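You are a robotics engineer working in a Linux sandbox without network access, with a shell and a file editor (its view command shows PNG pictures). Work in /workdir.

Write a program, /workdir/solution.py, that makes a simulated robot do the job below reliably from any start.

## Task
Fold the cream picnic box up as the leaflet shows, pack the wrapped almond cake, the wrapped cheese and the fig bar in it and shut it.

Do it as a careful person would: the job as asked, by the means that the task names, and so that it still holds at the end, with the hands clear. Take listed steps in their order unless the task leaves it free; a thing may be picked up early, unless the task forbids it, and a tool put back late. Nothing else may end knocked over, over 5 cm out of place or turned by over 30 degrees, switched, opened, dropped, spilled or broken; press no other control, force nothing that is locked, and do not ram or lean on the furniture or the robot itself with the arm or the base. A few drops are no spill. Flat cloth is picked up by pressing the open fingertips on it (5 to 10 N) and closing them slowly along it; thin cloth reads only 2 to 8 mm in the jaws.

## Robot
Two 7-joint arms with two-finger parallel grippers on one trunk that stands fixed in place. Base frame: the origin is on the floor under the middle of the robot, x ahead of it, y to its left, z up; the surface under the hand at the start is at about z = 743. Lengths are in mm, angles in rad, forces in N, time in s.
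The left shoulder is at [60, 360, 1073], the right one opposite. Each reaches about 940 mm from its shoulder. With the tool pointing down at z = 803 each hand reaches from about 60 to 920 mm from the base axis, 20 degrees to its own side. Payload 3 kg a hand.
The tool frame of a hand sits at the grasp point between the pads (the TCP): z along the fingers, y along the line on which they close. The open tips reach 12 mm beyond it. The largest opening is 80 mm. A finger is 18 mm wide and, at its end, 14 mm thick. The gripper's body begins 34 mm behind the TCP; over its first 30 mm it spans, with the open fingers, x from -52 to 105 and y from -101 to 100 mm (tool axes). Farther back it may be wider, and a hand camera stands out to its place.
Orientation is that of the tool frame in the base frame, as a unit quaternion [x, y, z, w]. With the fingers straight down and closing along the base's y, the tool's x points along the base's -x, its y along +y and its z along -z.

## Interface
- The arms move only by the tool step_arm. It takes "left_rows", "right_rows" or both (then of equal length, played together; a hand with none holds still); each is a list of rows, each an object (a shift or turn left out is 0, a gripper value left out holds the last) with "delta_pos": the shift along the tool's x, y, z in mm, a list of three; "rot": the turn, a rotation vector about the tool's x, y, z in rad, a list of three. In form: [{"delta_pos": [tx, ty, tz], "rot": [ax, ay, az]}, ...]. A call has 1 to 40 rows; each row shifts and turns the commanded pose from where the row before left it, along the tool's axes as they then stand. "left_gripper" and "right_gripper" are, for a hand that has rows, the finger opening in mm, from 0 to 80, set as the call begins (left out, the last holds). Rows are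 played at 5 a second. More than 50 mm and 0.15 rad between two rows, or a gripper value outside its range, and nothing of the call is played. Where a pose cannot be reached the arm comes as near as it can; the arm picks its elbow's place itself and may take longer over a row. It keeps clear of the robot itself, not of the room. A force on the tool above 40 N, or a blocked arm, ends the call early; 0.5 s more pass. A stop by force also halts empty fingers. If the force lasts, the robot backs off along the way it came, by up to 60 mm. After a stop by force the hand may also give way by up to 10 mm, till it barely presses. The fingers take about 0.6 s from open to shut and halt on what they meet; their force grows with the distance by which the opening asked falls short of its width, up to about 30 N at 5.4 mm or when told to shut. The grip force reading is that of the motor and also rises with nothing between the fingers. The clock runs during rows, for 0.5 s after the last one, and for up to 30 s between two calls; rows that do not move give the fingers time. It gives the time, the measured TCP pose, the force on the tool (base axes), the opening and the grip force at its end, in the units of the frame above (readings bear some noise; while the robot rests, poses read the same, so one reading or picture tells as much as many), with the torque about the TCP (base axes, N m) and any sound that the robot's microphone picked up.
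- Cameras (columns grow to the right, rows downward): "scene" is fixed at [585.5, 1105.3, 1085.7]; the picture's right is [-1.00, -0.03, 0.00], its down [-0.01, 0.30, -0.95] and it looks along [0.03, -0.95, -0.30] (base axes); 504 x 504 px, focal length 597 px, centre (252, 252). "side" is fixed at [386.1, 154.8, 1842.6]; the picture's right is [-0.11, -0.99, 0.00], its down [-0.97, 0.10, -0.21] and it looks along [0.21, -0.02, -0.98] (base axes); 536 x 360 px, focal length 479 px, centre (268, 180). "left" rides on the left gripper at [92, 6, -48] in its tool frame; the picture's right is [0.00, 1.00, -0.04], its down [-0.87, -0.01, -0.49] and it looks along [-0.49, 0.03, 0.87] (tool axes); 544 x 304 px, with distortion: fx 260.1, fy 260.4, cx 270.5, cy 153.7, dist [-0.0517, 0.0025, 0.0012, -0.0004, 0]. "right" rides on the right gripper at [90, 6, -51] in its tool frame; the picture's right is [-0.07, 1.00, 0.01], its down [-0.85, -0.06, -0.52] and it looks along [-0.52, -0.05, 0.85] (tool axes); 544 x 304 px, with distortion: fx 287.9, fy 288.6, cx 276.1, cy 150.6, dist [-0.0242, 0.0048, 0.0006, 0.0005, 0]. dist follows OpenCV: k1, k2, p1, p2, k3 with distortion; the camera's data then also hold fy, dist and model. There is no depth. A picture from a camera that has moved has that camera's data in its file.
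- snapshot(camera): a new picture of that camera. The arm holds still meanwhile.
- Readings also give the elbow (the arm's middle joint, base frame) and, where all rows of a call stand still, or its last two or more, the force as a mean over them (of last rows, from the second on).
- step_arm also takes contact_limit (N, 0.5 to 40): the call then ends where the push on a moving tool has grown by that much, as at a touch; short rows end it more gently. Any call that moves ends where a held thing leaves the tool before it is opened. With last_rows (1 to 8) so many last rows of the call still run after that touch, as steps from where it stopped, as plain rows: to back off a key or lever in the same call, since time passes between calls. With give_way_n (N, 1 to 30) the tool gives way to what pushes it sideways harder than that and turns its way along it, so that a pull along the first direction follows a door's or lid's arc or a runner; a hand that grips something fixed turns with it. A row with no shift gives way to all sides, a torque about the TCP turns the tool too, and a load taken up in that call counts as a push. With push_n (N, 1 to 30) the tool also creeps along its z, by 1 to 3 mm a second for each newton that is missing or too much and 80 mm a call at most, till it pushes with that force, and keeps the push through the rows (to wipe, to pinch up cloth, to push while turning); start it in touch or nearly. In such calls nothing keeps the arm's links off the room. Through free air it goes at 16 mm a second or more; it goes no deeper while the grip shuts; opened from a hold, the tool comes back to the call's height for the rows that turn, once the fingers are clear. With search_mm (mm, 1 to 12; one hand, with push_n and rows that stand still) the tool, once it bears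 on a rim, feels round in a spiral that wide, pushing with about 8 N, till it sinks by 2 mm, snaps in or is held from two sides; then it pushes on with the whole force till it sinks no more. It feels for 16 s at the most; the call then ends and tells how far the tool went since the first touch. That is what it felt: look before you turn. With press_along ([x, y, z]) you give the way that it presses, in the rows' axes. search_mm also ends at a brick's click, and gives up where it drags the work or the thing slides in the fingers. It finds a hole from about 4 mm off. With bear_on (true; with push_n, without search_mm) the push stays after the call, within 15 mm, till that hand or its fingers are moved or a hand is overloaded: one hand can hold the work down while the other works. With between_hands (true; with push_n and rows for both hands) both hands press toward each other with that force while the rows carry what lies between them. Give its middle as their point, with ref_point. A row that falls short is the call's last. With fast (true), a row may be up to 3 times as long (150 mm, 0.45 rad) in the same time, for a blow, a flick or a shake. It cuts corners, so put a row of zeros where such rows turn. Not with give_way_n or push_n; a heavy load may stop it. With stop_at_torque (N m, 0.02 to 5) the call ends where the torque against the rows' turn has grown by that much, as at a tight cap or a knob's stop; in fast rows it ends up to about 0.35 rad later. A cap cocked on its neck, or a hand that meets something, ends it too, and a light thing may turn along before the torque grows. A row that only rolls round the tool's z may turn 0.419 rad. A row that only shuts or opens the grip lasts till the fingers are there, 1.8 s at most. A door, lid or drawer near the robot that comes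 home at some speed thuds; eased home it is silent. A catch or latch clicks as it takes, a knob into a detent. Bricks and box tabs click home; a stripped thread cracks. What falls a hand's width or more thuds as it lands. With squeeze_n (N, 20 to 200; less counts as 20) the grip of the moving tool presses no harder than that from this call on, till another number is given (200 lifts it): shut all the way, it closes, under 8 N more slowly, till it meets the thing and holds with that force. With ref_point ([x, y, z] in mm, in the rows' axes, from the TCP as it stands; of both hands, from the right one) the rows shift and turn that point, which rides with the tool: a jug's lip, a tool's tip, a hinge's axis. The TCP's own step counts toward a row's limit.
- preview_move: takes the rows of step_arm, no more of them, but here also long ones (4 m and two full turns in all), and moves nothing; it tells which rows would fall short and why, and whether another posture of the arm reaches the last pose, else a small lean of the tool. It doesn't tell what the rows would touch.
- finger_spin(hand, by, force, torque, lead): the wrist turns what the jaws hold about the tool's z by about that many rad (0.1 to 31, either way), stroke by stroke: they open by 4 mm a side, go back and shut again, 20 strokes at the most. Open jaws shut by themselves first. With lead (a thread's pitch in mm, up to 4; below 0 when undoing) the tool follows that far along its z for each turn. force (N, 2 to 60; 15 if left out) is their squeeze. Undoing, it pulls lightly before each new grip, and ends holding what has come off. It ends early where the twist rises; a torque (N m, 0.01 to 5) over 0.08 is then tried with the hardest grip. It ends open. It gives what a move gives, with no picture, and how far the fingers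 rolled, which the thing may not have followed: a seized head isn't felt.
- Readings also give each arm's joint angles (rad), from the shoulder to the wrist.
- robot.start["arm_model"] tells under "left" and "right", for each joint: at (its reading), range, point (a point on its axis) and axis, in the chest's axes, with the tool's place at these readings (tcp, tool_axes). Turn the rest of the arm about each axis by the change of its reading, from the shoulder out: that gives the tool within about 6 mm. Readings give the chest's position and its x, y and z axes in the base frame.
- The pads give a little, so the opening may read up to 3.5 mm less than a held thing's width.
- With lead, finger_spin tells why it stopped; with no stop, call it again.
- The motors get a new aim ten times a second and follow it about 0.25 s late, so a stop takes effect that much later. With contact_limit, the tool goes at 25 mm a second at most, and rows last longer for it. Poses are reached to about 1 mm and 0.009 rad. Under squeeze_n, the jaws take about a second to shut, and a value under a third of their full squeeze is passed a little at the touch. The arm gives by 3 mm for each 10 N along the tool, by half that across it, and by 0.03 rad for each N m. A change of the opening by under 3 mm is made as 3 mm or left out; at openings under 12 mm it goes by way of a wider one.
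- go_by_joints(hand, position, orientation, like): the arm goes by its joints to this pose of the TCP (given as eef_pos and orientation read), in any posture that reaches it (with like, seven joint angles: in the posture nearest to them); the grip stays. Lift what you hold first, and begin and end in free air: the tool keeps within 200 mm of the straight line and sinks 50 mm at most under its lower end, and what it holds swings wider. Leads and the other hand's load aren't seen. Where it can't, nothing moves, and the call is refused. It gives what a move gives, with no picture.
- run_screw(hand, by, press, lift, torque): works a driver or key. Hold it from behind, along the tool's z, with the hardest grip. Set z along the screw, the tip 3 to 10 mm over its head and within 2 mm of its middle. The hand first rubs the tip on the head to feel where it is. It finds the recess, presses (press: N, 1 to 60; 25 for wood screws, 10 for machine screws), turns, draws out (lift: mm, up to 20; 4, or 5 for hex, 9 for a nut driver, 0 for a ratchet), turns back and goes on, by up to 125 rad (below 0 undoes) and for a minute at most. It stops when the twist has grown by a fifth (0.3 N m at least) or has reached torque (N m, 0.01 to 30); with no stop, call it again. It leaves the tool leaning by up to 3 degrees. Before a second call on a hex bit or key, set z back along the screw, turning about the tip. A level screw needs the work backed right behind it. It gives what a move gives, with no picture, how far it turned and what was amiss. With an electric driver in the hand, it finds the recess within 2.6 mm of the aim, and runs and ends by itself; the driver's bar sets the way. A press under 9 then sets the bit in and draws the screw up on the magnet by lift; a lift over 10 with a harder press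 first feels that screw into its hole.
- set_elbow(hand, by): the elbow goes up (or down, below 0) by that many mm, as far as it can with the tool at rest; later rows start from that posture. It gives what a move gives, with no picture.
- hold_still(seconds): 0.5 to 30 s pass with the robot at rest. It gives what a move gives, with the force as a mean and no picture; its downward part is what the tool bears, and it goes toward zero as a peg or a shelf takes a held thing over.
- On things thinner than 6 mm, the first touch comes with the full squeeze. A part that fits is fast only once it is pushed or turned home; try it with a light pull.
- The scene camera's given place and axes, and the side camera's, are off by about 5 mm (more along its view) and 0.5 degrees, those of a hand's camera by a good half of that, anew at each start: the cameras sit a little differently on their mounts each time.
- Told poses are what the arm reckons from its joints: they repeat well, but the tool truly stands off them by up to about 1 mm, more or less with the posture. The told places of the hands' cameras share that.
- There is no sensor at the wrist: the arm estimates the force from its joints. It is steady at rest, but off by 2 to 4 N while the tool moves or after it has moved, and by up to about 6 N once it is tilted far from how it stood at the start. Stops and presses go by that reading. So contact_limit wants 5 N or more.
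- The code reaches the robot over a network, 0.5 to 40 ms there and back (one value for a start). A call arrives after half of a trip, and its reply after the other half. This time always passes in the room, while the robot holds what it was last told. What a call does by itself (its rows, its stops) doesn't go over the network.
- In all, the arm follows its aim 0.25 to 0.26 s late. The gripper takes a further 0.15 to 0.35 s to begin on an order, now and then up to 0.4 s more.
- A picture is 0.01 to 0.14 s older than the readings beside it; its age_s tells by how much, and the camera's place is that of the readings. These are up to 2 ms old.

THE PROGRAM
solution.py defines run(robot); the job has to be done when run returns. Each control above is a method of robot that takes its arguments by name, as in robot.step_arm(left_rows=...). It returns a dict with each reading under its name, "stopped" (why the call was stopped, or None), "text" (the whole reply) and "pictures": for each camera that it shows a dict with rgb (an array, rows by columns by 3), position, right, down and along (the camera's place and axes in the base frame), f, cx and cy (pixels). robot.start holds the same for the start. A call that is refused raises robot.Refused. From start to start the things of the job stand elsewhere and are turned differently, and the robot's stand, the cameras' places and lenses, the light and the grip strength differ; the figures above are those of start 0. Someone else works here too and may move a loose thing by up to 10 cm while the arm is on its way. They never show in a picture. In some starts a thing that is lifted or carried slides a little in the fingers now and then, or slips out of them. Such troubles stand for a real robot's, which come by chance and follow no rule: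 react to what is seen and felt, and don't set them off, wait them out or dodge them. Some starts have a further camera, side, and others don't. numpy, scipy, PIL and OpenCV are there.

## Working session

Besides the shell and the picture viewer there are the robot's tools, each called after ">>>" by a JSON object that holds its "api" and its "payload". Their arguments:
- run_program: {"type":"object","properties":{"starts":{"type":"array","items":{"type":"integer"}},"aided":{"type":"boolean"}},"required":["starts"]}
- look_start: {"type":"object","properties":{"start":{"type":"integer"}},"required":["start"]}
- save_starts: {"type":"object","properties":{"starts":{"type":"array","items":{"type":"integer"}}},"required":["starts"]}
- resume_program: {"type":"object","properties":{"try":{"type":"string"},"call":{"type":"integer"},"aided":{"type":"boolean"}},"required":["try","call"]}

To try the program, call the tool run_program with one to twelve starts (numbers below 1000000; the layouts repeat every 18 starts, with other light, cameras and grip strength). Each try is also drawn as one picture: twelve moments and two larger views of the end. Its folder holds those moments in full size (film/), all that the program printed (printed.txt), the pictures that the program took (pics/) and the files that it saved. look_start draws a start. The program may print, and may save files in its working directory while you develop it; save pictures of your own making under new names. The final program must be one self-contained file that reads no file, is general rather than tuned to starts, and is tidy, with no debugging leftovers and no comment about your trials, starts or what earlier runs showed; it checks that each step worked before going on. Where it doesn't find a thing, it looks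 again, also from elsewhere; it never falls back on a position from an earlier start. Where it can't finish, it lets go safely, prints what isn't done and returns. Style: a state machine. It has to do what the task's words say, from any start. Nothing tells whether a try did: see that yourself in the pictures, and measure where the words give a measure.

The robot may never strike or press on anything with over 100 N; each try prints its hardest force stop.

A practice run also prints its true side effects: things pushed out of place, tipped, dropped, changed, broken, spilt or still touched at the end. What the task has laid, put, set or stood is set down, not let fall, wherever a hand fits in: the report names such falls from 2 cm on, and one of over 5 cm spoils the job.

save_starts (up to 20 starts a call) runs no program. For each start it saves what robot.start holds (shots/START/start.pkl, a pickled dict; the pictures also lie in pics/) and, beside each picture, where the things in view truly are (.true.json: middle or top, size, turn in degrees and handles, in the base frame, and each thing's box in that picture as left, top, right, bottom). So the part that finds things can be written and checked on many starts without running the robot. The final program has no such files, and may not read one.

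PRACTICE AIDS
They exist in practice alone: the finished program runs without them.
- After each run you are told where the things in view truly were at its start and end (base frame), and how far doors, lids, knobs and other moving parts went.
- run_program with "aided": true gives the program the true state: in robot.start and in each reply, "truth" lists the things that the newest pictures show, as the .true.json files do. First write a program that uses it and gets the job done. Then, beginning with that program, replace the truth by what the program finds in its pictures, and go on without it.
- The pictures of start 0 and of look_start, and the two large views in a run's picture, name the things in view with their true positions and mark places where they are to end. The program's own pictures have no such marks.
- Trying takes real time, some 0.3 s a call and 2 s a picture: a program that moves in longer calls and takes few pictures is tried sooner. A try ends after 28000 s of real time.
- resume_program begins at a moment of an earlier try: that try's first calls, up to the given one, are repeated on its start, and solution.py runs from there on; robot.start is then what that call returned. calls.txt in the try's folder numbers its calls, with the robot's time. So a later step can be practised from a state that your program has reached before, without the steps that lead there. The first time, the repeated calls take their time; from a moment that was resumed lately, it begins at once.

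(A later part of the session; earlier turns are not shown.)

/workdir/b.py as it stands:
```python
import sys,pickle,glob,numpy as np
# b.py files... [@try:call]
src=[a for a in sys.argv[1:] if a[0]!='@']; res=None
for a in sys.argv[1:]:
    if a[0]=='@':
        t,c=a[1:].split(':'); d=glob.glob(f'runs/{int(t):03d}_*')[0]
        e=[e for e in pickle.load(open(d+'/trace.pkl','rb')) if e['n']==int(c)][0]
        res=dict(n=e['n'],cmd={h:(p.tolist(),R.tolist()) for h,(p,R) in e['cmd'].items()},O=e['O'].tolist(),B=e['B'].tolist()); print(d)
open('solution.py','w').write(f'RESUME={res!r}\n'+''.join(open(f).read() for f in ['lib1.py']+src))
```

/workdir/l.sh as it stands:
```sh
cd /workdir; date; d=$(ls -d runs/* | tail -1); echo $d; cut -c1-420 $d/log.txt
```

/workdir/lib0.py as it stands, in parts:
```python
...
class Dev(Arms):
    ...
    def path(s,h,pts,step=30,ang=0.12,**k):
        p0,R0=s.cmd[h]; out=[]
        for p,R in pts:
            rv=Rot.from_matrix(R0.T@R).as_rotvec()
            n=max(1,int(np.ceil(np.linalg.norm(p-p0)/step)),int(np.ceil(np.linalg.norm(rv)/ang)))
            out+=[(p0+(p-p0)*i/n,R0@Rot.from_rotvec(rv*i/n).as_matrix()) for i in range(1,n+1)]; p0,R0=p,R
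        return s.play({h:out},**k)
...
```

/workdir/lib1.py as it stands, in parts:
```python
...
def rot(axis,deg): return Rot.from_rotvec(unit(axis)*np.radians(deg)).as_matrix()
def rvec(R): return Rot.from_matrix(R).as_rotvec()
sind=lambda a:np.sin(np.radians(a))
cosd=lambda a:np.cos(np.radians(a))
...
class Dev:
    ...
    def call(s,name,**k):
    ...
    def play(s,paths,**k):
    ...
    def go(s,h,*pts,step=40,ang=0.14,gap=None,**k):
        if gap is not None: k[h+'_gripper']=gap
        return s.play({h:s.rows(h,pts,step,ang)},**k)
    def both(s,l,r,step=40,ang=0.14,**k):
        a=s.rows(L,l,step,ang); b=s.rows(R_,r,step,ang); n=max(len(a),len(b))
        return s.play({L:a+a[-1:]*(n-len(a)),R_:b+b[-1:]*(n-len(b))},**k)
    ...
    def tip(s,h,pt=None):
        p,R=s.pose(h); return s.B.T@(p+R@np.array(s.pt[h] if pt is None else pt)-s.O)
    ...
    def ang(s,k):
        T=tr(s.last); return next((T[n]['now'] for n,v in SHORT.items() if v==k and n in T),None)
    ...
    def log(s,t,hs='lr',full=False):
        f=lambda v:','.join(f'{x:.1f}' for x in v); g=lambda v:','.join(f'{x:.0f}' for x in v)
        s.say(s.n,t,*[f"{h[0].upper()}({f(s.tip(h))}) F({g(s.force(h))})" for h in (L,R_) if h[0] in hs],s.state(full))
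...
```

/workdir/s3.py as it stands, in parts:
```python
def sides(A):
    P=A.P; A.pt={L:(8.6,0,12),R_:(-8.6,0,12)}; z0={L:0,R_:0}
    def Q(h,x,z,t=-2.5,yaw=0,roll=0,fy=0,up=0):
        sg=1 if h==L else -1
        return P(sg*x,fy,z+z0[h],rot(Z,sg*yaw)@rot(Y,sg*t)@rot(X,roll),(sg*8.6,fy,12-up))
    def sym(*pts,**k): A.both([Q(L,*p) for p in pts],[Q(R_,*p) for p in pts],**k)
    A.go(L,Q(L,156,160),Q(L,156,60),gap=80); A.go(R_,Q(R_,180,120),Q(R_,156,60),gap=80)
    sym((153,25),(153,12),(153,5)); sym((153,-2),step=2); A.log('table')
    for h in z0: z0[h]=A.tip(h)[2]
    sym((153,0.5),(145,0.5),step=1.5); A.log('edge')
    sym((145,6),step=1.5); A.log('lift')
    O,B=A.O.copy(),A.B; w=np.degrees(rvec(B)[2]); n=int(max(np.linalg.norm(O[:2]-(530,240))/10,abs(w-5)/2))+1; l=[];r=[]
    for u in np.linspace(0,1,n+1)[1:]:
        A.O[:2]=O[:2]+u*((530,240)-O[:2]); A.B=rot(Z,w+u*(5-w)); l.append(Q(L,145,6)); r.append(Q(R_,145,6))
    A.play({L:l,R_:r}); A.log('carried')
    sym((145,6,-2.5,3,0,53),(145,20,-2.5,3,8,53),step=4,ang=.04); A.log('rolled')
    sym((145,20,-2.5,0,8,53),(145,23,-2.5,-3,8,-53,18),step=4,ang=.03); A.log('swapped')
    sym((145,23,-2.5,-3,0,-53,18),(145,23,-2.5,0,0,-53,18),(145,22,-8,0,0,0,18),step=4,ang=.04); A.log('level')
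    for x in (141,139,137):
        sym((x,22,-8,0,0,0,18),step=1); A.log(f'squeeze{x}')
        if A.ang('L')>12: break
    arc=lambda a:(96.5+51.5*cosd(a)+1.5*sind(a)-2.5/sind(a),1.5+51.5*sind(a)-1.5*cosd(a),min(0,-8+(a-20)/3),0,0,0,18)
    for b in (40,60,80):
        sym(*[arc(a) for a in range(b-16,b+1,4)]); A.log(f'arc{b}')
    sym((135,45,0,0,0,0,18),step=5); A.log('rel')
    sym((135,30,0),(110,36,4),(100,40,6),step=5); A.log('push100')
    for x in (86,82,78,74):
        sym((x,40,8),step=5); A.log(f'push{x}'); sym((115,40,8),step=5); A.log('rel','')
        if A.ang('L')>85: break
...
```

View /workdir/runs/026_start12/film.png

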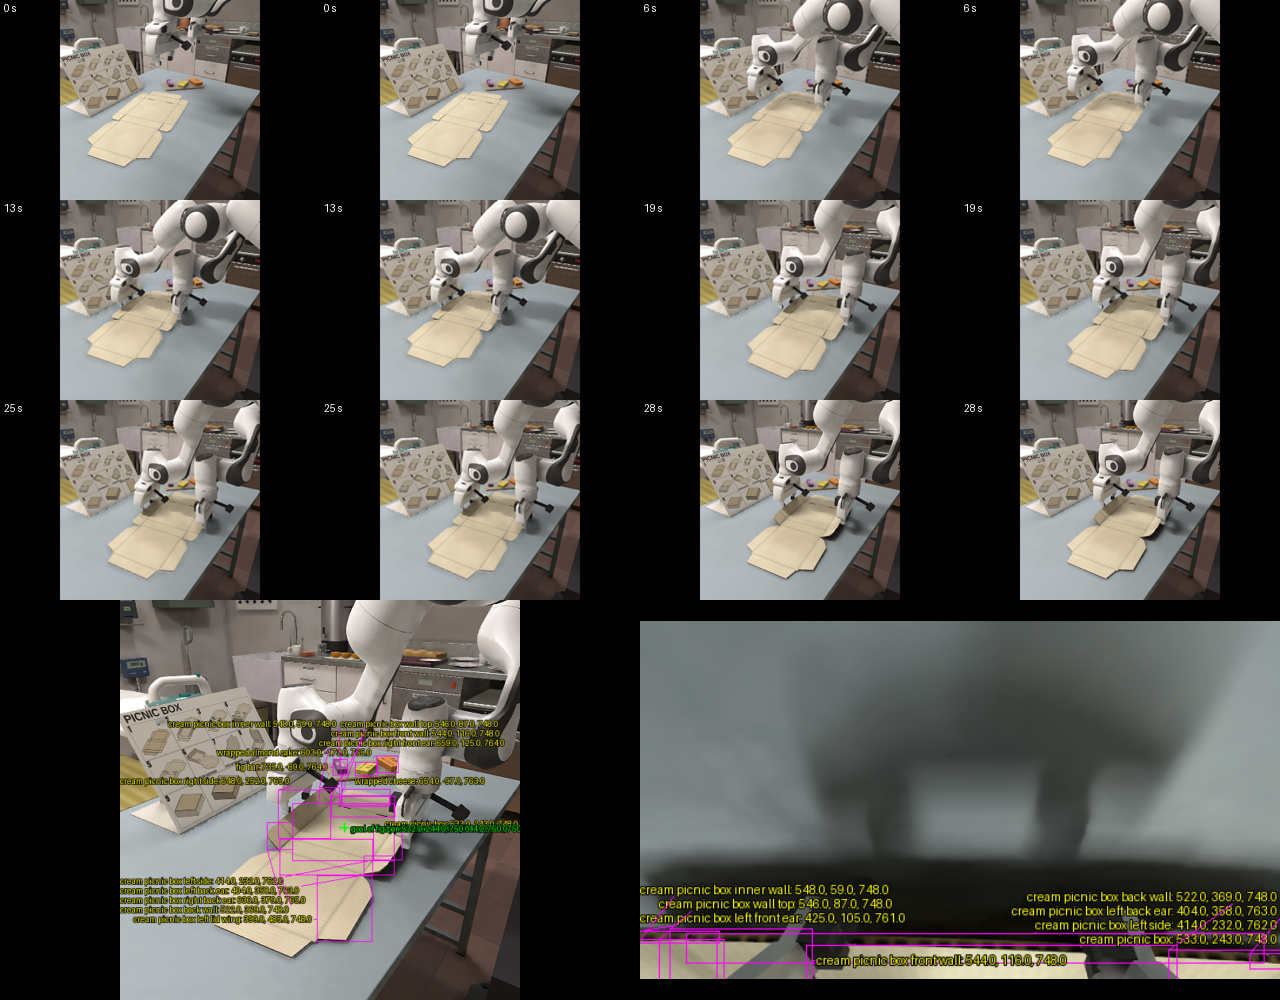

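```bash
cd /workdir && python3 -c "
import pickle,numpy as np
from scipy.spatial.transform import Rotation as Rot
np.set_printoptions(precision=1,suppress=True,linewidth=200)
T=pickle.load(open('runs/026_start12/trace.pkl','rb'))
for e in T[5:]:
    l=e['last']
    print(e['n'],l['t'],[np.degrees(Rot.from_matrix(e['B'].T@Rot.from_quat(l[h+'_orientation']).as_matrix()@np.diag([-1,1,-1])).as_rotvec()) for h in ('left','right')],l['left_finger_gap'],l['right_finger_gap'])
print(T[-1]['last']['text'][:900])
"
```

```text
6 12.6 [array([ 0.1, -2.8, -0.2]), array([ 0. ,  2.8, -0.2])] 80.0 80.0
7 15.7 [array([-0.1, -2.7,  0. ]), array([0.1, 2.5, 0.2])] 80.0 80.0
8 17.5 [array([ 7.9, -2.6,  2.8]), array([ 7.9,  2.4, -2.8])] 80.0 80.0
9 18.8 [array([ 7.9, -3. , -2.5]), array([7.9, 2.6, 2.6])] 80.0 80.0
10 21.1 [array([ 0.1, -7.8,  0.3]), array([-0.1,  8. , -0.3])] 80.0 80.0
11 22.5 [array([ 0.1, -8.2,  0.3]), array([-0.2,  8.3, -0.4])] 80.0 80.0
12 23.6 [array([ 0.1, -8.4,  0.4]), array([-0.2,  8.5, -0.4])] 80.0 80.0
13 24.8 [array([ 0.1, -8.6,  0.3]), array([-0.2,  8.6, -0.5])] 80.0 80.0
14 26.3 [array([-0. , -2.6,  0.2]), array([-0.1,  2.2,  0. ])] 80.0 79.6
15 27.7 [array([ 1. , -1.6, -0.1]), array([1. , 0.8, 0. ])] 80.0 80.0
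t: 27.7
left_eef_pos: [675.6, 254.8, 786.4]
left_orientation: [-0.043, 0.999, 0.009, 0.014]
left_ft_force: [4.0, 0.1, 0.5]
left_moment: [0.04, -0.21, 0.1]
left_finger_gap: 80.0
left_gripper_force: 0.1
left_joint angles: [0.166, 0.656, 0.005, 1.929, -0.052, 0.532, 0.3]
left_elbow: [314.1, 317.0, 1272.9]
right_eef_pos: [382.8, 229.5, 780.1]
right_orientation: [-0.044, 0.999, 0.008, -0.007]
right_ft_force: [-4.8, -1.5, -0.2]
right_moment: [0.11, 0.27, -0.1]
right_finger_gap: 80.0
right_gripper_force: 0.1
right_joint angles: [0.871, 0.801, 0.215, 1.691, -0.215, 0.667, 1.103]
right_elbow: [229.2, -132.0, 1235.0]
left joints allow a turn about the tool's z of: [4.538, -2.269]
right joints allow a turn about the tool's z of: [1.571, -5.236]
chest position: [0.1, 0.3, 1073.2]
chest axes: [[1.0, 0.0, -0.0001], [0.0, 1.0, 0.0], [0.0001, 0.0, 1.0]]
stops so far: 1, the hardest at 40 N
stopped in ro
```

```bash
cd /workdir && python3 -c "
import pickle
T=pickle.load(open('runs/026_start12/trace.pkl','rb'))
t=T[-1]['last']['text']; print(t[t.find('stops so far'):][:900])
for e in T[-2:]:
  for x in e['last']['truth']:
    if 'side' in x['name'] and 'inside' not in x['name']: print(x)
"; tail -5 runs/026_start12/calls.txt | cut -c1-300
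```

```text
stops so far: 1, the hardest at 40 N
stopped in row 5 (right hand): the force on the tool passed its limit at 40 N (the readings are from after the stop); the commanded pose is now the measured one
{'name': 'cream picnic box left side', 'centre': [409.0, 231.0, 756.0], 'moves': 'turns', 'axis': [-0.09, 0.99, -0.06], 'pivot': [434.0, 233.0, 751.0], 'now': 11.8, 'shut_open': [90.0, 0.0]}
{'name': 'cream picnic box right side', 'centre': [650.0, 253.0, 760.0], 'moves': 'turns', 'axis': [0.09, -0.99, 0.06], 'pivot': [626.0, 250.0, 751.0], 'now': 22.2, 'shut_open': [90.0, 0.0]}
{'name': 'cream picnic box right side', 'centre': [648.0, 253.0, 765.0], 'moves': 'turns', 'axis': [0.09, -1.0, 0.0], 'pivot': [629.0, 251.0, 747.0], 'now': 42.4, 'shut_open': [90.0, 0.0]}
{'name': 'cream picnic box left side', 'centre': [414.0, 232.0, 762.0], 'moves': 'turns', 'axis': [-0.09, 1.0, 0.0], 'pivot': [436.0, 234.0, 749.0], 'now': 28.3, 'shut_open': [90.0, 0.0]}
11 22.5 s step_arm
12 23.6 s step_arm
13 24.8 s step_arm
14 26.3 s step_arm
15 27.7 s step_arm
```

```bash
cd /workdir
python3 - <<'EOF'
s=open('s3.py').read()
a=s.index("    sym((145,6,-2.5,3,0,53)"); b=s.index("    sym((135,45,0")
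s=s[:a]+'''    sym((144,6,-2.5,3,0,42),(144,28,-2.5,3,15,42),step=4,ang=.05); A.log('rolled')
    sym((144,28,-2.5,0,15,42),(143.5,20,-2.5,-3,15,-42,14),step=4,ang=.03); A.log('swapped')
    sym((143.5,28,-2.5,-3,-7,-42,14),(143.5,28,-2.5,0,-7,-42,14),(143.5,32,-8,0,0,0,14),step=4,ang=.05); A.log('level')
    for x,z,t in ((139,32,-8),(137,32,-8),(135,35,-8),(132,41,-4),(126.6,48,0),(120,53,0),(112,56,0),(103.7,58,0),(103.7,52,0)):
        sym((x,z,t,0,0,0,14),step=1.5 if x<134 else .7); A.log(f'squeeze{x}')
'''+s[b:].replace("sym((135,45,0,0,0,0,18),step=5)","sym((115,49,0,0,0,0,14),(124,45,0,0,0,0,14),(137,42,0,0,0,0,14),step=4)")
open('s3.py','w').write(s)
EOF
python3 b.py s3.py
```

```text
(no output)
```

>>> {"api": "run_program", "payload": {"starts": [12], "aided": true}}

```text
start 12: the program ran to its end; ended at 58 s after 29 calls; force stops 0; side effects: wj box right side is still touched; picture: runs/027_start12/film.png
truly, at the start (base frame, mm): cream picnic box middle [651.0, 251.0, 745.0], turned 10.0 degrees; wrapped almond cake middle [603.0, -173.0, 765.0], turned -34.0 degrees; cream picnic box inside top [651.0, 253.0, 747.0], turned 10.0 degrees; wrapped cheese middle [654.0, -97.0, 763.0], turned -88.0 degrees; fig bar middle [735.0, -69.0, 764.0], turned 129.0 degrees; cream picnic box left side middle [531.0, 231.0, 745.0], turned to 0.0 degrees (shut 90.0, open 0.0); picnic serving board middle [671.0, -119.0, 749.0], turned 133.0 degrees; cream picnic box left back ear middle [510.0, 356.0, 745.0], turned to 0.0 degrees (shut 90.0, open 0.0); cream picnic box back wall middle [630.0, 377.0, 745.0], turned to -0.0 degrees (shut 90.0, open 0.0); cream picnic box left front ear middle [552.0, 105.0, 745.0], turned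 to -0.0 degrees (shut 90.0, open 0.0); cream picnic box front wall middle [672.0, 126.0, 745.0], turned to -0.0 degrees (shut 90.0, open 0.0); cream picnic box left lid wing middle [498.0, 482.0, 745.0], turned to 0.0 degrees (shut 90.0, open 0.0); cream picnic box right side middle [772.0, 272.0, 745.0], turned to 0.0 degrees (shut 90.0, open 0.0); cream picnic box lid middle [610.0, 497.0, 745.0], turned to 0.0 degrees (shut 90.0, open 0.0); cream picnic box right back ear middle [750.0, 397.0, 745.0], turned to 0.0 degrees (shut 90.0, open 0.0); cream picnic box wall top middle [677.0, 97.0, 745.0], turned to -0.0 degrees (shut 90.0, open 0.0)
truly, at the end (base frame, mm): cream picnic box middle [586.0, 246.0, 745.0], turned 5.0 degrees; wrapped almond cake middle [603.0, -173.0, 765.0], turned -34.0 degrees; cream picnic box inside top [586.0, 247.0, 747.0], turned 5.0 degrees; wrapped cheese middle [654.0, -97.0, 763.0], turned -88.0 degrees; fig bar middle [735.0, -69.0, 764.0], turned 129.0 degrees; cream picnic box right side middle [666.0, 252.0, 765.0], turned to 129.8 degrees (shut 90.0, open 0.0); cream picnic box left side middle [464.0, 235.0, 746.0], turned to 1.0 degrees (shut 90.0, open 0.0); cream picnic box right front ear middle [677.0, 125.0, 765.0], turned to -1.2 degrees (shut 90.0, open 0.0); cream picnic box right back ear middle [656.0, 379.0, 765.0], turned to -1.2 degrees (shut 90.0, open 0.0); cream picnic box left front ear middle [475.0, 108.0, 746.0], turned to 1.1 degrees (shut 90.0, open 0.0); cream picnic box left back ear middle [454.0, 362.0, 746.0], turned to 0.6 degrees (shut 90.0, open 0.0); cream picnic box front wall middle [597.0, 119.0, 745.0], turned to 0.1 degrees (shut 90.0, open 0.0); cream picnic box back wall middle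 [575.0, 373.0, 745.0], turned to 0.0 degrees (shut 90.0, open 0.0); cream picnic box wall top middle [599.0, 90.0, 745.0], turned to -0.1 degrees (shut 90.0, open 0.0); cream picnic box inner wall middle [602.0, 62.0, 745.0], turned to -0.0 degrees (shut 90.0, open 0.0); cream picnic box right lid wing middle [676.0, 507.0, 746.0], turned to 1.3 degrees (shut 90.0, open 0.0)
truly, parts that move: cream picnic box left side turns from 90 (shut) to 0 (open) degrees: 0 at the start, 0 to 10.1 on the way, 1 at the end; cream picnic box left back ear turns from 90 (shut) to 0 (open) degrees: 0 at the start, 0 to 1.3 on the way, 0.6 at the end; cream picnic box back wall turns from 90 (shut) to 0 (open) degrees: -0 at the start, -2.9 to 2.6 on the way, 0 at the end; cream picnic box left front ear turns from 90 (shut) to 0 (open) degrees: -0 at the start, -0 to 1.2 on the way, 1.1 at the end; cream picnic box front wall turns from 90 (shut) to 0 (open) degrees: -0 at the start, -0 to 0.9 on the way, 0.1 at the end; cream picnic box left lid wing turns from 90 (shut) to 0 (open) degrees: 0 at the start, 0 to 0 on the way, 0 at the end; cream picnic box right side turns from 90 (shut) to 0 (open) degrees: 0 at the start, 0 to 138.6 on the way, 129.8 at the end; cream picnic box lid turns from 90 (shut) to 0 (open) degrees: 0 at the start, 0 to 0 on the way, 0 at the end
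```

```bash
sh /workdir/l.sh
```

```text
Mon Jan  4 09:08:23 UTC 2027
runs/027_start12
4 table L(152.8,0.2,-0.3) F(-1,-0,5) R(-153.2,0.0,0.8) F(-2,-3,6) box=[651,251,745]/10/0
5 edge L(146.9,0.9,2.1) F(6,-0,0) R(-147.6,0.2,2.0) F(-9,-3,1) box=[651,252,746]/10/0
6 lift L(147.1,0.5,7.3) F(4,1,0) R(-147.5,0.2,5.9) F(-5,-1,-2) B=-1 box=[651,252,751]/10/1
7 carried L(147.8,0.9,7.0) F(5,-0,0) R(-146.8,-0.4,6.6) F(-4,-1,-2) box=[531,241,751]/5/0
8 rolled L(149.4,1.6,18.7) F(4,0,-1) R(-149.9,2.0,18.3) F(-5,1,-2) B=-3 box=[530,241,770]/5/7
9 swapped L(149.4,2.7,19.0) F(6,-2,-1) R(-148.7,2.6,18.1) F(-7,0,-1) R=1 B=0 box=[530,242,761]/5/2
10 level L(149.1,0.8,19.7) F(8,0,1) R(-148.9,0.3,18.3) F(-10,-2,-2) L=1 LB=1 RB=1 B=-2 box=[530,242,775]/5/2
11 squeeze139 L(147.7,1.6,21.6) F(16,1,3) R(-150.0,0.9,17.1) F(-16,-2,-2) L=3 R=3 box=[529,242,774]/5/2
12 squeeze137 L(147.3,1.6,22.4) F(20,1,1) R(-149.9,0.9,16.9) F(-21,-3,-2) L=8 R=7 box=[529,242,770]/5/2
13 squeeze135 L(141.7,1.0,24.2) F(9,-1,6) R(-142.0,0.3,21.1) F(-13,-2,-2) L=10 R=46 B=2 RW=1 box=[535,242,756]/5/5
14 squeeze132 L(136.8,0.9,30.2) F(7,1,5) R(-137.3,0.1,26.9) F(-11,-1,-1) L=8 R=60 B=3 box=[538,242,758]/5/7
15 squeeze126.6 L(129.0,1.1,36.0) F(5,-1,2) R(-128.8,-0.3,34.7) F(-7,-0,-2) L=7 R=80 B=2 RW=2 box=[546,243,761]/5/9
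16 squeeze120 L(121.7,0.8,39.5) F(2,1,0) R(-121.8,0.1,38.9) F(-5,0,-1) L=6 R=97 box=[552,243,763]/5/10
17 squeeze112 L(114.1,0.3,43.8) F(4,-0,1) R(-114.0,0.4,43.0) F(-7,-1,-1) R=117 RB=0 B=1 box=[559,245,765]/5/11
18 squeeze103.7 L(105.9,-0.0,45.1) F(3,-1,3) R(-105.6,0.6,44.4) F(-5,-1,-1) R=135 RB=-2 B=2 box=[567,246,766]/5/12
19 squeeze103.7 L(105.7,-0.2,42.7) F(0,1,9) R(-104.2,-0.8,38.7) F(-3,0,-2) R=137 RF=-3 RB=-4 F=1 box=[570,245,763]/5/11
20 rel L(137.3,-1.4,34.8) F(-5,-0,15) R(-136.7,-1.1,29.3) F(2,0,0) L=1 R=139 LF=1 RF=-5 RB=-5 F=0 B=0 RW=1 box=[606,244,745]/9/0
21 push100 L(100.2,-0.0,40.5) F(-1,0,5) R(-99.3,-0.0,41.5) F(-0,0,-1) R=131 RF=-1 RB=-1 box=[566,244,745]/6/0
22 push86 L(86.5,-0.2,40.8) F(0,-1,3) R(-85.3,-0.6,40.5) F(-1,-0,0) box=[553,243,745]/6/0
23 rel R=128 box=[579,245,745]/5/0
24 push82 L(82.1,-0.3,40.9) F(-0,-0,1) R(-81.0,-0.5,41.0) F(-1,-1,-1) R=131 box=[550,243,745]/5/0
25 rel R=128 box=[581,245,745]/5/0
26 push78 L(78.8,-0.0,41.3) F(0,-1,4) R(-77.2,-0.8,41.0) F(-1,-1,-1) R=131 box=[549,243,745]/5/0
27 rel R=129 box=[583,245,745]/5/0
28 push74 L(74.4,-0.2,41.0) F(0,-0,4) R(-73.9,-0.3,41.4) F(-2,-1,-1) R=132 box=[547,243,745]/5/0
29 rel R=130 box=[586,246,745]/5/0
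```

```bash
cd /workdir
cat > s3.py <<'EOF'
CM=np.array([[.527,0,.12],[0,.5,0],[.12,0,.45]])
def sides(A,stage=0):
    P=A.P; A.pt={L:(8.6,0,12),R_:(-8.6,0,12)}; z0={L:-.3,R_:.8}
    def Q(h,x,z,t=0,yaw=0,roll=0,fy=0,up=0,N=0,V=0):
        sg=1 if h==L else -1; d=CM@(-sg*N,0,-V)
        return P(sg*x+d[0],fy,z+z0[h]+d[2],rot(Z,sg*yaw)@rot(Y,sg*t)@rot(X,roll),(sg*8.6,fy,12-up))
    def sym(*pts,**k): A.both([Q(L,*p) for p in pts],[Q(R_,*p) for p in pts],**k)
    def arc(a,up,t,rest=0,extra=5):
        x=96.5+51.5*cosd(a)+1.5*sind(a); z=1.5+51.5*sind(a)-1.5*cosd(a)
        return (x,z,t,0,0,0,up,min(24,min(330,15*(a-rest))/(z-1.5)+extra*cosd(a)),extra*sind(a))
    if stage<1:
        z0={L:0,R_:0}
        A.go(L,Q(L,156,160),Q(L,156,60),gap=80); A.go(R_,Q(R_,180,120),Q(R_,156,60),gap=80)
        sym((153,25,-2.5),(153,12,-2.5),(153,5,-2.5)); sym((153,-2,-2.5),step=2); A.log('table')
        for h in z0: z0[h]=A.tip(h)[2]
        sym((153,0.5,-2.5),(148,0.5,-2.5),(147.5,0.9,-2.5,0,0,0,0,6),step=1.5); A.log('edge')
        hold=(147.5,6,-2.5,0,0,0,0,6)
        sym(hold,step=1.5); A.log('lift')
        O,B=A.O.copy(),A.B; w=np.degrees(rvec(B)[2]); n=int(max(np.linalg.norm(O[:2]-(530,240))/10,abs(w-5)/2))+1; l=[];r=[]
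        for u in np.linspace(0,1,n+1)[1:]:
            A.O[:2]=O[:2]+u*((530,240)-O[:2]); A.B=rot(Z,w+u*(5-w)); l.append(Q(L,*hold)); r.append(Q(R_,*hold))
        A.play({L:l,R_:r}); A.log('carried')
        sym((147.5,6,-2.5,3,0,42,0,7),(147.5,28,-2.5,3,15,42,0,7),(147.5,28,-2.5,0,15,42,0,7),(147.5,20,-2.5,-3,15,-42,14,8),
            (147.5,28,-2.5,-3,-7,-42,14,8),(147.5,28,-2.5,0,-7,-42,14,8),(147.5,20,-8,0,0,0,12,9),step=4,ang=.04); A.log('level')
    if stage<2:
        sym((147.5,16,-8,0,0,0,12,16),arc(18,12,-8),step=1.5); A.log('buckle')
        for b in (30,46,62):
            sym(*[arc(a,12,min(0,-8+(a-20)/3)) for a in range(b-12,b+1,3)]); A.log(f'arc{b}')
        sym(*[arc(a,12,0,40,0) for a in (58,52,46,40)],(143,32,0,0,0,0,12)); A.log('rel')
    sym((143,2),(137,2),step=6); A.log('low')
    sym(*[arc(a,32,0,40,2) for a in range(45,71,5)]); A.log('arc70')
    sym(*[arc(a,32,0,40,2) for a in range(75,96,5)]); A.log('arc95')
    sym((122,18),step=5); A.log('rel')
    for h,o,k in ((L,R_,'R'),(R_,L,'L')):
        A.go(h,Q(h,122,42,3),Q(h,104,42,3),step=8); A.go(o,Q(o,122,10),Q(o,98,10),step=8); A.log('set')
        for a in (106,110,114,118):
            p={h:[Q(h,98-41*np.tan(np.radians(a-90)),42,3,N=7,V=3)],o:[Q(o,98,10,N=7)]}
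            A.both(p[L],p[R_],step=5); A.log(f'over{a}'); A.go(h,Q(h,106,42,3),step=8); A.log('rel','')
            if A.ang(k)>86: break
def main(A,P):
    sides(A)
EOF
python3 b.py s3.py
```

```text
(no output)
```

>>> {"api": "run_program", "payload": {"starts": [12], "aided": true}}

```text
start 12: the program ran to its end; ended at 59 s after 31 calls; force stops 0; side effects: wj box right side is still touched; wj box left side is still touched; picture: runs/028_start12/film.png
truly, at the start (base frame, mm): cream picnic box middle [651.0, 251.0, 745.0], turned 10.0 degrees; wrapped almond cake middle [603.0, -173.0, 765.0], turned -34.0 degrees; cream picnic box inside top [651.0, 253.0, 747.0], turned 10.0 degrees; wrapped cheese middle [654.0, -97.0, 763.0], turned -88.0 degrees; fig bar middle [735.0, -69.0, 764.0], turned 129.0 degrees; cream picnic box left side middle [531.0, 231.0, 745.0], turned to 0.0 degrees (shut 90.0, open 0.0); picnic serving board middle [671.0, -119.0, 749.0], turned 133.0 degrees; cream picnic box left back ear middle [510.0, 356.0, 745.0], turned to 0.0 degrees (shut 90.0, open 0.0); cream picnic box back wall middle [630.0, 377.0, 745.0], turned to -0.0 degrees (shut 90.0, open 0.0); cream picnic box left front ear middle [552.0, 105.0, 745.0], turned to -0.0 degrees (shut 90.0, open 0.0); cream picnic box front wall middle [672.0, 126.0, 745.0], turned to -0.0 degrees (shut 90.0, open 0.0); cream picnic box left lid wing middle [498.0, 482.0, 745.0], turned to 0.0 degrees (shut 90.0, open 0.0); cream picnic box right side middle [772.0, 272.0, 745.0], turned to 0.0 degrees (shut 90.0, open 0.0); cream picnic box lid middle [610.0, 497.0, 745.0], turned to 0.0 degrees (shut 90.0, open 0.0); cream picnic box right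 back ear middle [750.0, 397.0, 745.0], turned to 0.0 degrees (shut 90.0, open 0.0); cream picnic box wall top middle [677.0, 97.0, 745.0], turned to -0.0 degrees (shut 90.0, open 0.0)
truly, at the end (base frame, mm): cream picnic box middle [526.0, 240.0, 763.0], turned 5.0 degrees; wrapped almond cake middle [603.0, -173.0, 765.0], turned -34.0 degrees; cream picnic box inside top [526.0, 242.0, 765.0], turned 5.0 degrees; wrapped cheese middle [654.0, -97.0, 763.0], turned -88.0 degrees; fig bar middle [735.0, -69.0, 764.0], turned 129.0 degrees; cream picnic box right side middle [619.0, 249.0, 771.0], turned to 103.4 degrees (shut 90.0, open 0.0); cream picnic box left side middle [431.0, 232.0, 807.0], turned to 78.6 degrees (shut 90.0, open 0.0); cream picnic box left front ear middle [442.0, 105.0, 807.0], turned to -0.0 degrees (shut 90.0, open 0.0); cream picnic box right front ear middle [630.0, 122.0, 771.0], turned to -0.0 degrees (shut 90.0, open 0.0); cream picnic box right back ear middle [608.0, 375.0, 771.0], turned to -0.2 degrees (shut 90.0, open 0.0); cream picnic box left back ear middle [420.0, 358.0, 807.0], turned to 1.2 degrees (shut 90.0, open 0.0); cream picnic box front wall middle [537.0, 114.0, 764.0], turned to 1.0 degrees (shut 90.0, open 0.0); cream picnic box back wall middle [514.0, 367.0, 764.0], turned to 1.9 degrees (shut 90.0, open 0.0); cream picnic box wall top middle [540.0, 85.0, 764.0], turned to -0.0 degrees (shut 90.0, open 0.0); cream picnic box inner wall middle [543.0, 57.0, 765.0], turned to -0.0 degrees (shut 90.0, open 0.0); cream picnic box right lid wing middle [614.0, 502.0, 751.0], turned to 2.7 degrees (shut 90.0, open 0.0)
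truly, parts that move: cream picnic box left side turns from 90 (shut) to 0 (open) degrees: 0 at the start, 0 to 97.7 on the way, 78.6 at the end; cream picnic box left back ear turns from 90 (shut) to 0 (open) degrees: 0 at the start, 0 to 1.3 on the way, 1.2 at the end; cream picnic box back wall turns from 90 (shut) to 0 (open) degrees: -0 at the start, -1.3 to 2.1 on the way, 1.9 at the end; cream picnic box left front ear turns from 90 (shut) to 0 (open) degrees: -0 at the start, -0 to -0 on the way, -0 at the end; cream picnic box front wall turns from 90 (shut) to 0 (open) degrees: -0 at the start, -0 to 1 on the way, 1 at the end; cream picnic box left lid wing turns from 90 (shut) to 0 (open) degrees: 0 at the start, 0 to 0.8 on the way, 0.8 at the end; cream picnic box right side turns from 90 (shut) to 0 (open) degrees: 0 at the start, 0 to 113.6 on the way, 103.4 at the end; cream picnic box lid turns from 90 (shut) to 0 (open) degrees: 0 at the start, 0 to 0 on the way, 0 at the end
```

```bash
sh /workdir/l.sh
```

```text
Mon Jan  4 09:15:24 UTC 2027
runs/028_start12
4 table L(153.1,0.2,-0.3) F(-1,-0,4) R(-152.2,0.1,0.8) F(-1,-2,5) box=[651,251,745]/10/0
5 edge L(146.9,1.0,1.2) F(7,0,-0) R(-147.6,0.5,2.0) F(-9,-2,-0) box=[651,252,746]/10/0
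6 lift L(147.2,0.7,7.2) F(8,1,0) R(-147.1,0.5,7.1) F(-7,-1,-3) B=-1 box=[651,252,751]/9/0
7 carried L(147.7,0.5,6.3) F(5,0,0) R(-146.7,0.1,7.7) F(-4,-1,-0) box=[531,241,751]/5/0
8 level L(149.0,0.2,8.6) F(11,2,2) R(-149.0,-0.1,9.5) F(-13,-1,-1) L=1 R=1 LB=1 RB=1 F=1 box=[530,242,765]/5/2
9 buckle L(145.8,1.5,6.6) F(26,2,5) R(-148.0,1.8,3.9) F(-26,-3,-0) L=14 R=19 B=2 box=[529,243,748]/5/2
10 arc30 L(140.0,1.6,16.6) F(18,1,6) R(-141.7,1.9,16.3) F(-20,-2,1) L=31 R=34 B=1 box=[529,243,746]/5/1
11 arc46 L(129.8,0.7,25.9) F(10,0,4) R(-130.3,0.9,27.4) F(-11,-2,1) L=51 R=49 B=0 box=[529,242,745]/5/0
12 arc62 L(118.7,0.4,33.1) F(4,1,4) R(-119.7,0.4,35.2) F(-8,-1,0) L=67 R=63 box=[528,242,745]/5/0
13 rel L(141.9,0.1,19.5) F(-1,-1,0) R(-141.8,-0.2,21.8) F(1,0,-0) L=31 R=29 F=0 box=[530,241,745]/5/0
14 low L(140.3,-0.2,4.6) F(7,-1,5) R(-140.9,0.4,4.5) F(-10,-2,4) L=33 R=33
15 arc70 L(114.3,0.0,18.7) F(5,-0,6) R(-114.1,0.7,18.9) F(-7,-0,1) L=76 R=69 box=[527,242,745]/5/0
16 arc95 L(93.6,-0.6,21.5) F(8,-1,3) R(-95.4,1.2,20.8) F(-11,-1,2) L=98 R=102 box=[530,242,745]/5/0
17 rel L(121.3,0.1,17.4) F(1,-0,0) R(-121.5,-0.5,19.3) F(-1,-0,-1) L=63 R=64 box=[530,241,748]/5/1
19 set L(104.2,-0.1,41.2) F(4,-1,-1) R(-97.6,-0.9,11.2) F(-3,1,1) L=89 R=84 F=1 B=1 LW=1 box=[536,243,753]/5/4
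20 over106 L(83.8,-0.3,40.6) F(5,0,2) R(-94.6,-0.4,11.6) F(-5,-0,-2) L=93 R=114 B=0 box=[533,243,745]/5/0
21 rel L=88 R=89 box=[537,243,745]/5/0
23 set L(97.9,0.1,9.0) F(3,-0,2) R(-103.7,-0.2,43.5) F(-4,-1,-1) L=80 R=91 B=2 RW=2 box=[523,242,761]/5/9
24 over106 L(99.4,0.6,10.7) F(13,-1,2) R(-91.9,1.9,42.3) F(-16,-2,1) R=104 box=[534,244,763]/5/11
25 rel L=75 R=94 box=[520,241,764]/5/11
  TEXT 26 right hand out of reach, approached as far as the arm can: row 6 (row 6: the arm would meet the other arm; short by 3.0 mm and 0.0 rad)
26 over110 L(99.8,0.4,10.9) F(16,1,2) R(-91.5,1.7,43.7) F(-18,-1,2) L=80 R=105 RB=0 box=[534,244,764]/5/11
27 rel L=78 R=102 box=[528,241,763]/5/10
  TEXT 28 right hand out of reach, approached as far as the arm can: row 4 (row 4: the arm would meet the other arm; short by 5.0 mm and 0.0 rad)
28 over114 L(95.8,-0.4,11.3) F(18,1,4) R(-94.5,0.8,42.1) F(-22,-2,1) L=80 R=112 B=1 box=[531,243,763]/5/11
29 rel L=78 R=104 B=2 RW=3 box=[526,240,763]/5/11
  TEXT 30 right hand out of reach, approached as far as the arm can: row 3 (row 3: the arm would meet the other arm; short by 4.0 mm and 0.0 rad)
30 over118 L(95.6,0.4,7.9) F(20,0,1) R(-96.3,0.1,43.0) F(-24,-2,3) L=79 box=[530,242,763]/5/11
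31 rel R=103 box=[526,240,763]/5/11
```

```bash
cd /workdir
python3 - <<'EOF'
s=open('s3.py').read()
a=s.index("    sym((143,2),(137,2)")
s=s[:a]+'''    if stage<3:
        sym((146,20),(146,2),(141,2),step=6); A.log('low')
        sym(*[arc(a,25,0,30,2) for a in range(35,96,5)]); A.log('arc95')
    A.call('hold_still',seconds=10); A.log('held')
    sym((106,22),(116,20),(130,16),(140,16),step=5); A.log('rel')
    A.call('hold_still',seconds=10); A.log('waited','')
    for h,o,k in ((L,R_,'R'),(R_,L,'L')):
        def two(a,b,**kw): p={h:[Q(h,*x) for x in a],o:[Q(o,*x) for x in b]}; A.both(p[L],p[R_],**kw)
        two([(135,16,10),(135,36,10),(118,36,10)],[(135,30,18),(135,8,18),(102,8,18)],step=8); A.log('set')
        for a in (112,120,126,132):
            pts=[(96.5+r*cosd(b)+1.5*sind(b),1.5+r*sind(b)-1.5*cosd(b),10,0,0,0,0,7*sind(b),1.5-7*min(0,cosd(b))) for b in np.linspace(75,a,10) for r in [40]]
            two(pts,[(100,8,18,0,0,0,0,6)],step=5); A.log(f'over{a}'); two(pts[::-2]+[(115,40,10)],[(101,8,18)],step=8); A.log('rel')
            if A.ang(k)>86: break
def main(A,P):
    sides(A,3)
'''
open('s3.py','w').write(s)
EOF
python3 b.py s3.py @28:16
```

```text
runs/028_start12
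```

>>> {"api": "resume_program", "payload": {"try": "028_start12", "call": 16, "aided": true}}

```text
start 12: the program ran to its end; ended at 107 s after 21 calls; force stops 0; side effects: wj box right side is still touched; wj box left side is still touched; picture: runs/029_start12/film.png
truly, at the start (base frame, mm): cream picnic box middle [651.0, 251.0, 745.0], turned 10.0 degrees; wrapped almond cake middle [603.0, -173.0, 765.0], turned -34.0 degrees; cream picnic box inside top [651.0, 253.0, 747.0], turned 10.0 degrees; wrapped cheese middle [654.0, -97.0, 763.0], turned -88.0 degrees; fig bar middle [735.0, -69.0, 764.0], turned 129.0 degrees; cream picnic box left side middle [531.0, 231.0, 745.0], turned to 0.0 degrees (shut 90.0, open 0.0); picnic serving board middle [671.0, -119.0, 749.0], turned 133.0 degrees; cream picnic box left back ear middle [510.0, 356.0, 745.0], turned to 0.0 degrees (shut 90.0, open 0.0); cream picnic box back wall middle [630.0, 377.0, 745.0], turned to -0.0 degrees (shut 90.0, open 0.0); cream picnic box left front ear middle [552.0, 105.0, 745.0], turned to -0.0 degrees (shut 90.0, open 0.0); cream picnic box front wall middle [672.0, 126.0, 745.0], turned to -0.0 degrees (shut 90.0, open 0.0); cream picnic box left lid wing middle [498.0, 482.0, 745.0], turned to 0.0 degrees (shut 90.0, open 0.0); cream picnic box right side middle [772.0, 272.0, 745.0], turned to 0.0 degrees (shut 90.0, open 0.0); cream picnic box lid middle [610.0, 497.0, 745.0], turned to 0.0 degrees (shut 90.0, open 0.0); cream picnic box right back ear middle [750.0, 397.0, 745.0], turned to 0.0 degrees (shut 90.0, open 0.0); cream picnic box wall top middle [677.0, 97.0, 745.0], turned to -0.0 degrees (shut 90.0, open 0.0)
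truly, at the end (base frame, mm): cream picnic box middle [518.0, 244.0, 769.0], turned 5.0 degrees; wrapped almond cake middle [603.0, -173.0, 765.0], turned -34.0 degrees; cream picnic box inside top [518.0, 246.0, 770.0], turned 5.0 degrees; wrapped cheese middle [654.0, -97.0, 763.0], turned -88.0 degrees; fig bar middle [735.0, -69.0, 764.0], turned 129.0 degrees; cream picnic box left side middle [417.0, 236.0, 805.0], turned to 70.1 degrees (shut 90.0, open 0.0); cream picnic box right side middle [625.0, 254.0, 781.0], turned to 71.3 degrees (shut 90.0, open 0.0); cream picnic box left front ear middle [428.0, 109.0, 806.0], turned to -0.0 degrees (shut 90.0, open 0.0); cream picnic box right front ear middle [636.0, 127.0, 782.0], turned to -0.0 degrees (shut 90.0, open 0.0); cream picnic box left back ear middle [406.0, 362.0, 804.0], turned to 0.9 degrees (shut 90.0, open 0.0); cream picnic box right back ear middle [613.0, 380.0, 780.0], turned to 1.2 degrees (shut 90.0, open 0.0); cream picnic box front wall middle [530.0, 117.0, 770.0], turned to 0.0 degrees (shut 90.0, open 0.0); cream picnic box back wall middle [507.0, 371.0, 767.0], turned to -1.2 degrees (shut 90.0, open 0.0); cream picnic box wall top middle [532.0, 89.0, 771.0], turned to -0.0 degrees (shut 90.0, open 0.0); cream picnic box inner wall middle [535.0, 60.0, 771.0], turned to -0.0 degrees (shut 90.0, open 0.0); cream picnic box right lid wing middle [606.0, 506.0, 750.0], turned to 0.9 degrees (shut 90.0, open 0.0)
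truly, parts that move: cream picnic box left side turns from 90 (shut) to 0 (open) degrees: 0 at the start, 0 to 102.6 on the way, 70.1 at the end; cream picnic box left back ear turns from 90 (shut) to 0 (open) degrees: 0 at the start, 0 to 1.3 on the way, 0.9 at the end; cream picnic box back wall turns from 90 (shut) to 0 (open) degrees: -0 at the start, -1.7 to 2.3 on the way, -1.2 at the end; cream picnic box left front ear turns from 90 (shut) to 0 (open) degrees: -0 at the start, -0 to -0 on the way, -0 at the end; cream picnic box front wall turns from 90 (shut) to 0 (open) degrees: -0 at the start, -0 to 0.6 on the way, 0 at the end; cream picnic box left lid wing turns from 90 (shut) to 0 (open) degrees: 0 at the start, 0 to 1.8 on the way, 1.4 at the end; cream picnic box right side turns from 90 (shut) to 0 (open) degrees: 0 at the start, 0 to 103.5 on the way, 71.3 at the end; cream picnic box lid turns from 90 (shut) to 0 (open) degrees: 0 at the start, 0 to 0 on the way, 0 at the end
```

```bash
sh /workdir/l.sh
```

```text
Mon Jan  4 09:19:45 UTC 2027
runs/029_start12
17 held L(92.8,-0.7,21.2) F(7,-1,3) R(-94.0,0.9,21.9) F(-9,-1,1) L=103 R=104 LB=1 RB=1 box=[530,242,745]/5/0
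18 rel L(139.4,-0.4,15.7) F(-1,0,1) R(-138.9,-0.5,17.7) F(2,-0,-1) L=60 R=60
19 waited 
20 set L(117.4,-0.5,36.3) F(1,-1,-0) R(-101.4,-0.6,9.7) F(-2,-0,-0) L=73 R=65 box=[530,241,745]/5/0
21 over112 L(86.9,0.9,41.4) F(22,3,4) R(-106.1,1.1,6.3) F(-20,-2,-3) L=87 R=75 B=2 box=[521,242,763]/5/11
22 rel L(114.3,-0.1,39.3) F(-0,-2,-1) R(-100.0,-0.2,9.4) F(-1,0,-1) L=68 R=68 B=-1 LW=2 box=[539,242,763]/5/7
23 over120 L(84.2,1.4,40.7) F(25,1,4) R(-108.9,1.4,6.2) F(-24,-2,-4) L=88 R=76 B=2 box=[518,241,763]/5/10
24 rel L(113.9,-0.5,39.6) F(1,-1,1) R(-100.2,-0.4,9.2) F(-1,-1,-1) L=68 R=68 B=-1 box=[539,241,763]/5/7
25 over126 L(83.2,1.6,39.1) F(31,2,7) R(-110.3,1.6,6.2) F(-28,-3,-4) L=88 R=76 B=2 box=[517,241,762]/5/10
26 rel L(114.4,-0.5,39.1) F(-0,-0,-1) R(-100.1,-0.3,9.2) F(-2,-0,-1) L=68 R=68 B=-1 box=[539,240,763]/5/7
27 over132 L(80.6,0.9,36.7) F(33,-0,5) R(-112.3,3.0,6.0) F(-31,-1,-3) L=91 R=78 B=2 box=[514,239,761]/5/9
28 rel L(113.8,0.0,39.0) F(0,1,-0) R(-100.1,-0.6,9.3) F(-2,0,-1) L=68 R=68 B=-1 box=[539,239,763]/5/7
29 set L(101.7,-0.4,7.4) F(2,1,0) R(-117.2,-0.0,37.3) F(-3,-0,-1) L=65 R=72 B=0 box=[530,240,745]/5/0
30 over112 L(104.9,1.4,9.4) F(21,1,-3) R(-89.4,2.2,38.9) F(-24,-2,3) L=77 R=85 B=1 LW=1 box=[537,243,763]/5/8
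31 rel L(100.4,-0.1,7.6) F(0,-1,-1) R(-114.1,0.1,41.5) F(1,-1,-1) L=68 R=68 B=0 RW=1 box=[522,239,762]/5/7
32 over120 L(107.4,2.0,10.4) F(30,-0,-5) R(-87.1,3.0,35.5) F(-30,-1,3) L=79 R=86 box=[540,244,762]/5/7
33 rel L(100.7,-0.4,7.4) F(2,-1,-0) R(-113.9,-1.0,41.7) F(1,-0,-2) L=68 R=68 box=[522,240,763]/5/7
34 over126 L(108.6,1.3,11.4) F(31,1,-4) R(-86.3,3.9,33.2) F(-32,-2,4) L=80 R=86 box=[541,246,762]/5/6
35 rel L(100.9,-0.1,7.6) F(1,1,-1) R(-113.5,-1.2,41.4) F(1,0,-1) L=68 R=68 box=[522,241,763]/5/7
36 over132 L(109.6,1.4,12.1) F(33,-1,-3) R(-84.6,4.4,28.7) F(-34,-2,2) L=84 R=88 B=-2 box=[542,248,763]/5/3
37 rel L(100.4,-0.3,7.5) F(2,-2,-1) R(-113.7,-0.8,41.4) F(1,-1,-1) L=70 R=71 B=-1 box=[518,244,769]/5/7
```

```bash
cd /workdir
python3 - <<'EOF'
s=open('s3.py').read()
a=s.index("        sym(*[arc(a,12,0,40,0)")
s=s[:a]+'''    def path(a,f=1,up=13):
        r=51.5 if a<=90 else 51.5-up; F=f*300/r
        x=96.5+r*cosd(a)+1.5*sind(a); z=1.5+r*sind(a)-1.5*cosd(a)
        if a<=90: return (x,z,0,0,0,0,up,F/sind(a)+2*f*cosd(a),2*f)
        return (x,z,min(18,(a-90)*.8),0,0,0,0,F*sind(a)+2*f*cosd(a),-F*cosd(a)+2*f*sind(a))
    rest=62
    for top in (105,120,130,140,148):
        sym(*[path(a,min(1,(a-rest)/35) if top>105 else 1) for a in np.linspace(rest,top,16)]); A.log(f'over{top}')
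        sym(*[path(a,max(0,1-(top-a)/35)) for a in np.linspace(top,top-60,12)]); A.log('rel')
        rest=min(A.ang('L'),A.ang('R'))
        if rest>86: break
def main(A,P):
    sides(A,3)
'''
open('s3.py','w').write(s)
EOF
python3 b.py s3.py @28:12
```

```text
runs/028_start12
```

>>> {"api": "resume_program", "payload": {"try": "028_start12", "call": 12, "aided": true}}

```text
start 12: the program ran to its end; ended at 63 s after 10 calls; force stops 0; side effects: wj box right side is still touched; wj box left side is still touched; picture: runs/030_start12/film.png
truly, at the start (base frame, mm): cream picnic box middle [651.0, 251.0, 745.0], turned 10.0 degrees; wrapped almond cake middle [603.0, -173.0, 765.0], turned -34.0 degrees; cream picnic box inside top [651.0, 253.0, 747.0], turned 10.0 degrees; wrapped cheese middle [654.0, -97.0, 763.0], turned -88.0 degrees; fig bar middle [735.0, -69.0, 764.0], turned 129.0 degrees; cream picnic box left side middle [531.0, 231.0, 745.0], turned to 0.0 degrees (shut 90.0, open 0.0); picnic serving board middle [671.0, -119.0, 749.0], turned 133.0 degrees; cream picnic box left back ear middle [510.0, 356.0, 745.0], turned to 0.0 degrees (shut 90.0, open 0.0); cream picnic box back wall middle [630.0, 377.0, 745.0], turned to -0.0 degrees (shut 90.0, open 0.0); cream picnic box left front ear middle [552.0, 105.0, 745.0], turned to -0.0 degrees (shut 90.0, open 0.0); cream picnic box front wall middle [672.0, 126.0, 745.0], turned to -0.0 degrees (shut 90.0, open 0.0); cream picnic box left lid wing middle [498.0, 482.0, 745.0], turned to 0.0 degrees (shut 90.0, open 0.0); cream picnic box right side middle [772.0, 272.0, 745.0], turned to 0.0 degrees (shut 90.0, open 0.0); cream picnic box lid middle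 [610.0, 497.0, 745.0], turned to 0.0 degrees (shut 90.0, open 0.0); cream picnic box right back ear middle [750.0, 397.0, 745.0], turned to 0.0 degrees (shut 90.0, open 0.0); cream picnic box wall top middle [677.0, 97.0, 745.0], turned to -0.0 degrees (shut 90.0, open 0.0)
truly, at the end (base frame, mm): cream picnic box middle [529.0, 244.0, 745.0], turned 5.0 degrees; wrapped almond cake middle [603.0, -173.0, 765.0], turned -34.0 degrees; cream picnic box inside top [529.0, 245.0, 747.0], turned 5.0 degrees; wrapped cheese middle [654.0, -97.0, 763.0], turned -88.0 degrees; fig bar middle [735.0, -69.0, 764.0], turned 129.0 degrees; cream picnic box left side middle [433.0, 235.0, 771.0], turned to 89.6 degrees (shut 90.0, open 0.0); cream picnic box right side middle [626.0, 252.0, 771.0], turned to 87.9 degrees (shut 90.0, open 0.0); cream picnic box right front ear middle [638.0, 126.0, 771.0], turned to -0.8 degrees (shut 90.0, open 0.0); cream picnic box left front ear middle [444.0, 108.0, 771.0], turned to -1.1 degrees (shut 90.0, open 0.0); cream picnic box left back ear middle [421.0, 361.0, 771.0], turned to -1.1 degrees (shut 90.0, open 0.0); cream picnic box right back ear middle [615.0, 379.0, 771.0], turned to -0.9 degrees (shut 90.0, open 0.0); cream picnic box front wall middle [540.0, 117.0, 745.0], turned to 0.0 degrees (shut 90.0, open 0.0); cream picnic box back wall middle [517.0, 370.0, 745.0], turned to -0.0 degrees (shut 90.0, open 0.0); cream picnic box wall top middle [543.0, 88.0, 745.0], turned to 0.0 degrees (shut 90.0, open 0.0); cream picnic box inner wall middle [546.0, 60.0, 745.0], turned to -0.0 degrees (shut 90.0, open 0.0); cream picnic box left lid wing middle [394.0, 485.0, 745.0], turned to 0.1 degrees (shut 90.0, open 0.0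)
truly, parts that move: cream picnic box left side turns from 90 (shut) to 0 (open) degrees: 0 at the start, 0 to 140.9 on the way, 89.6 at the end; cream picnic box left back ear turns from 90 (shut) to 0 (open) degrees: 0 at the start, -6.7 to 1.3 on the way, -1.1 at the end; cream picnic box back wall turns from 90 (shut) to 0 (open) degrees: -0 at the start, -1.3 to 1.5 on the way, -0 at the end; cream picnic box left front ear turns from 90 (shut) to 0 (open) degrees: -0 at the start, -6.7 to -0 on the way, -1.1 at the end; cream picnic box front wall turns from 90 (shut) to 0 (open) degrees: -0 at the start, -0 to 0.6 on the way, 0 at the end; cream picnic box left lid wing turns from 90 (shut) to 0 (open) degrees: 0 at the start, 0 to 0.1 on the way, 0.1 at the end; cream picnic box right side turns from 90 (shut) to 0 (open) degrees: 0 at the start, 0 to 140.1 on the way, 87.9 at the end; cream picnic box lid turns from 90 (shut) to 0 (open) degrees: 0 at the start, 0 to 0 on the way, 0 at the end
```

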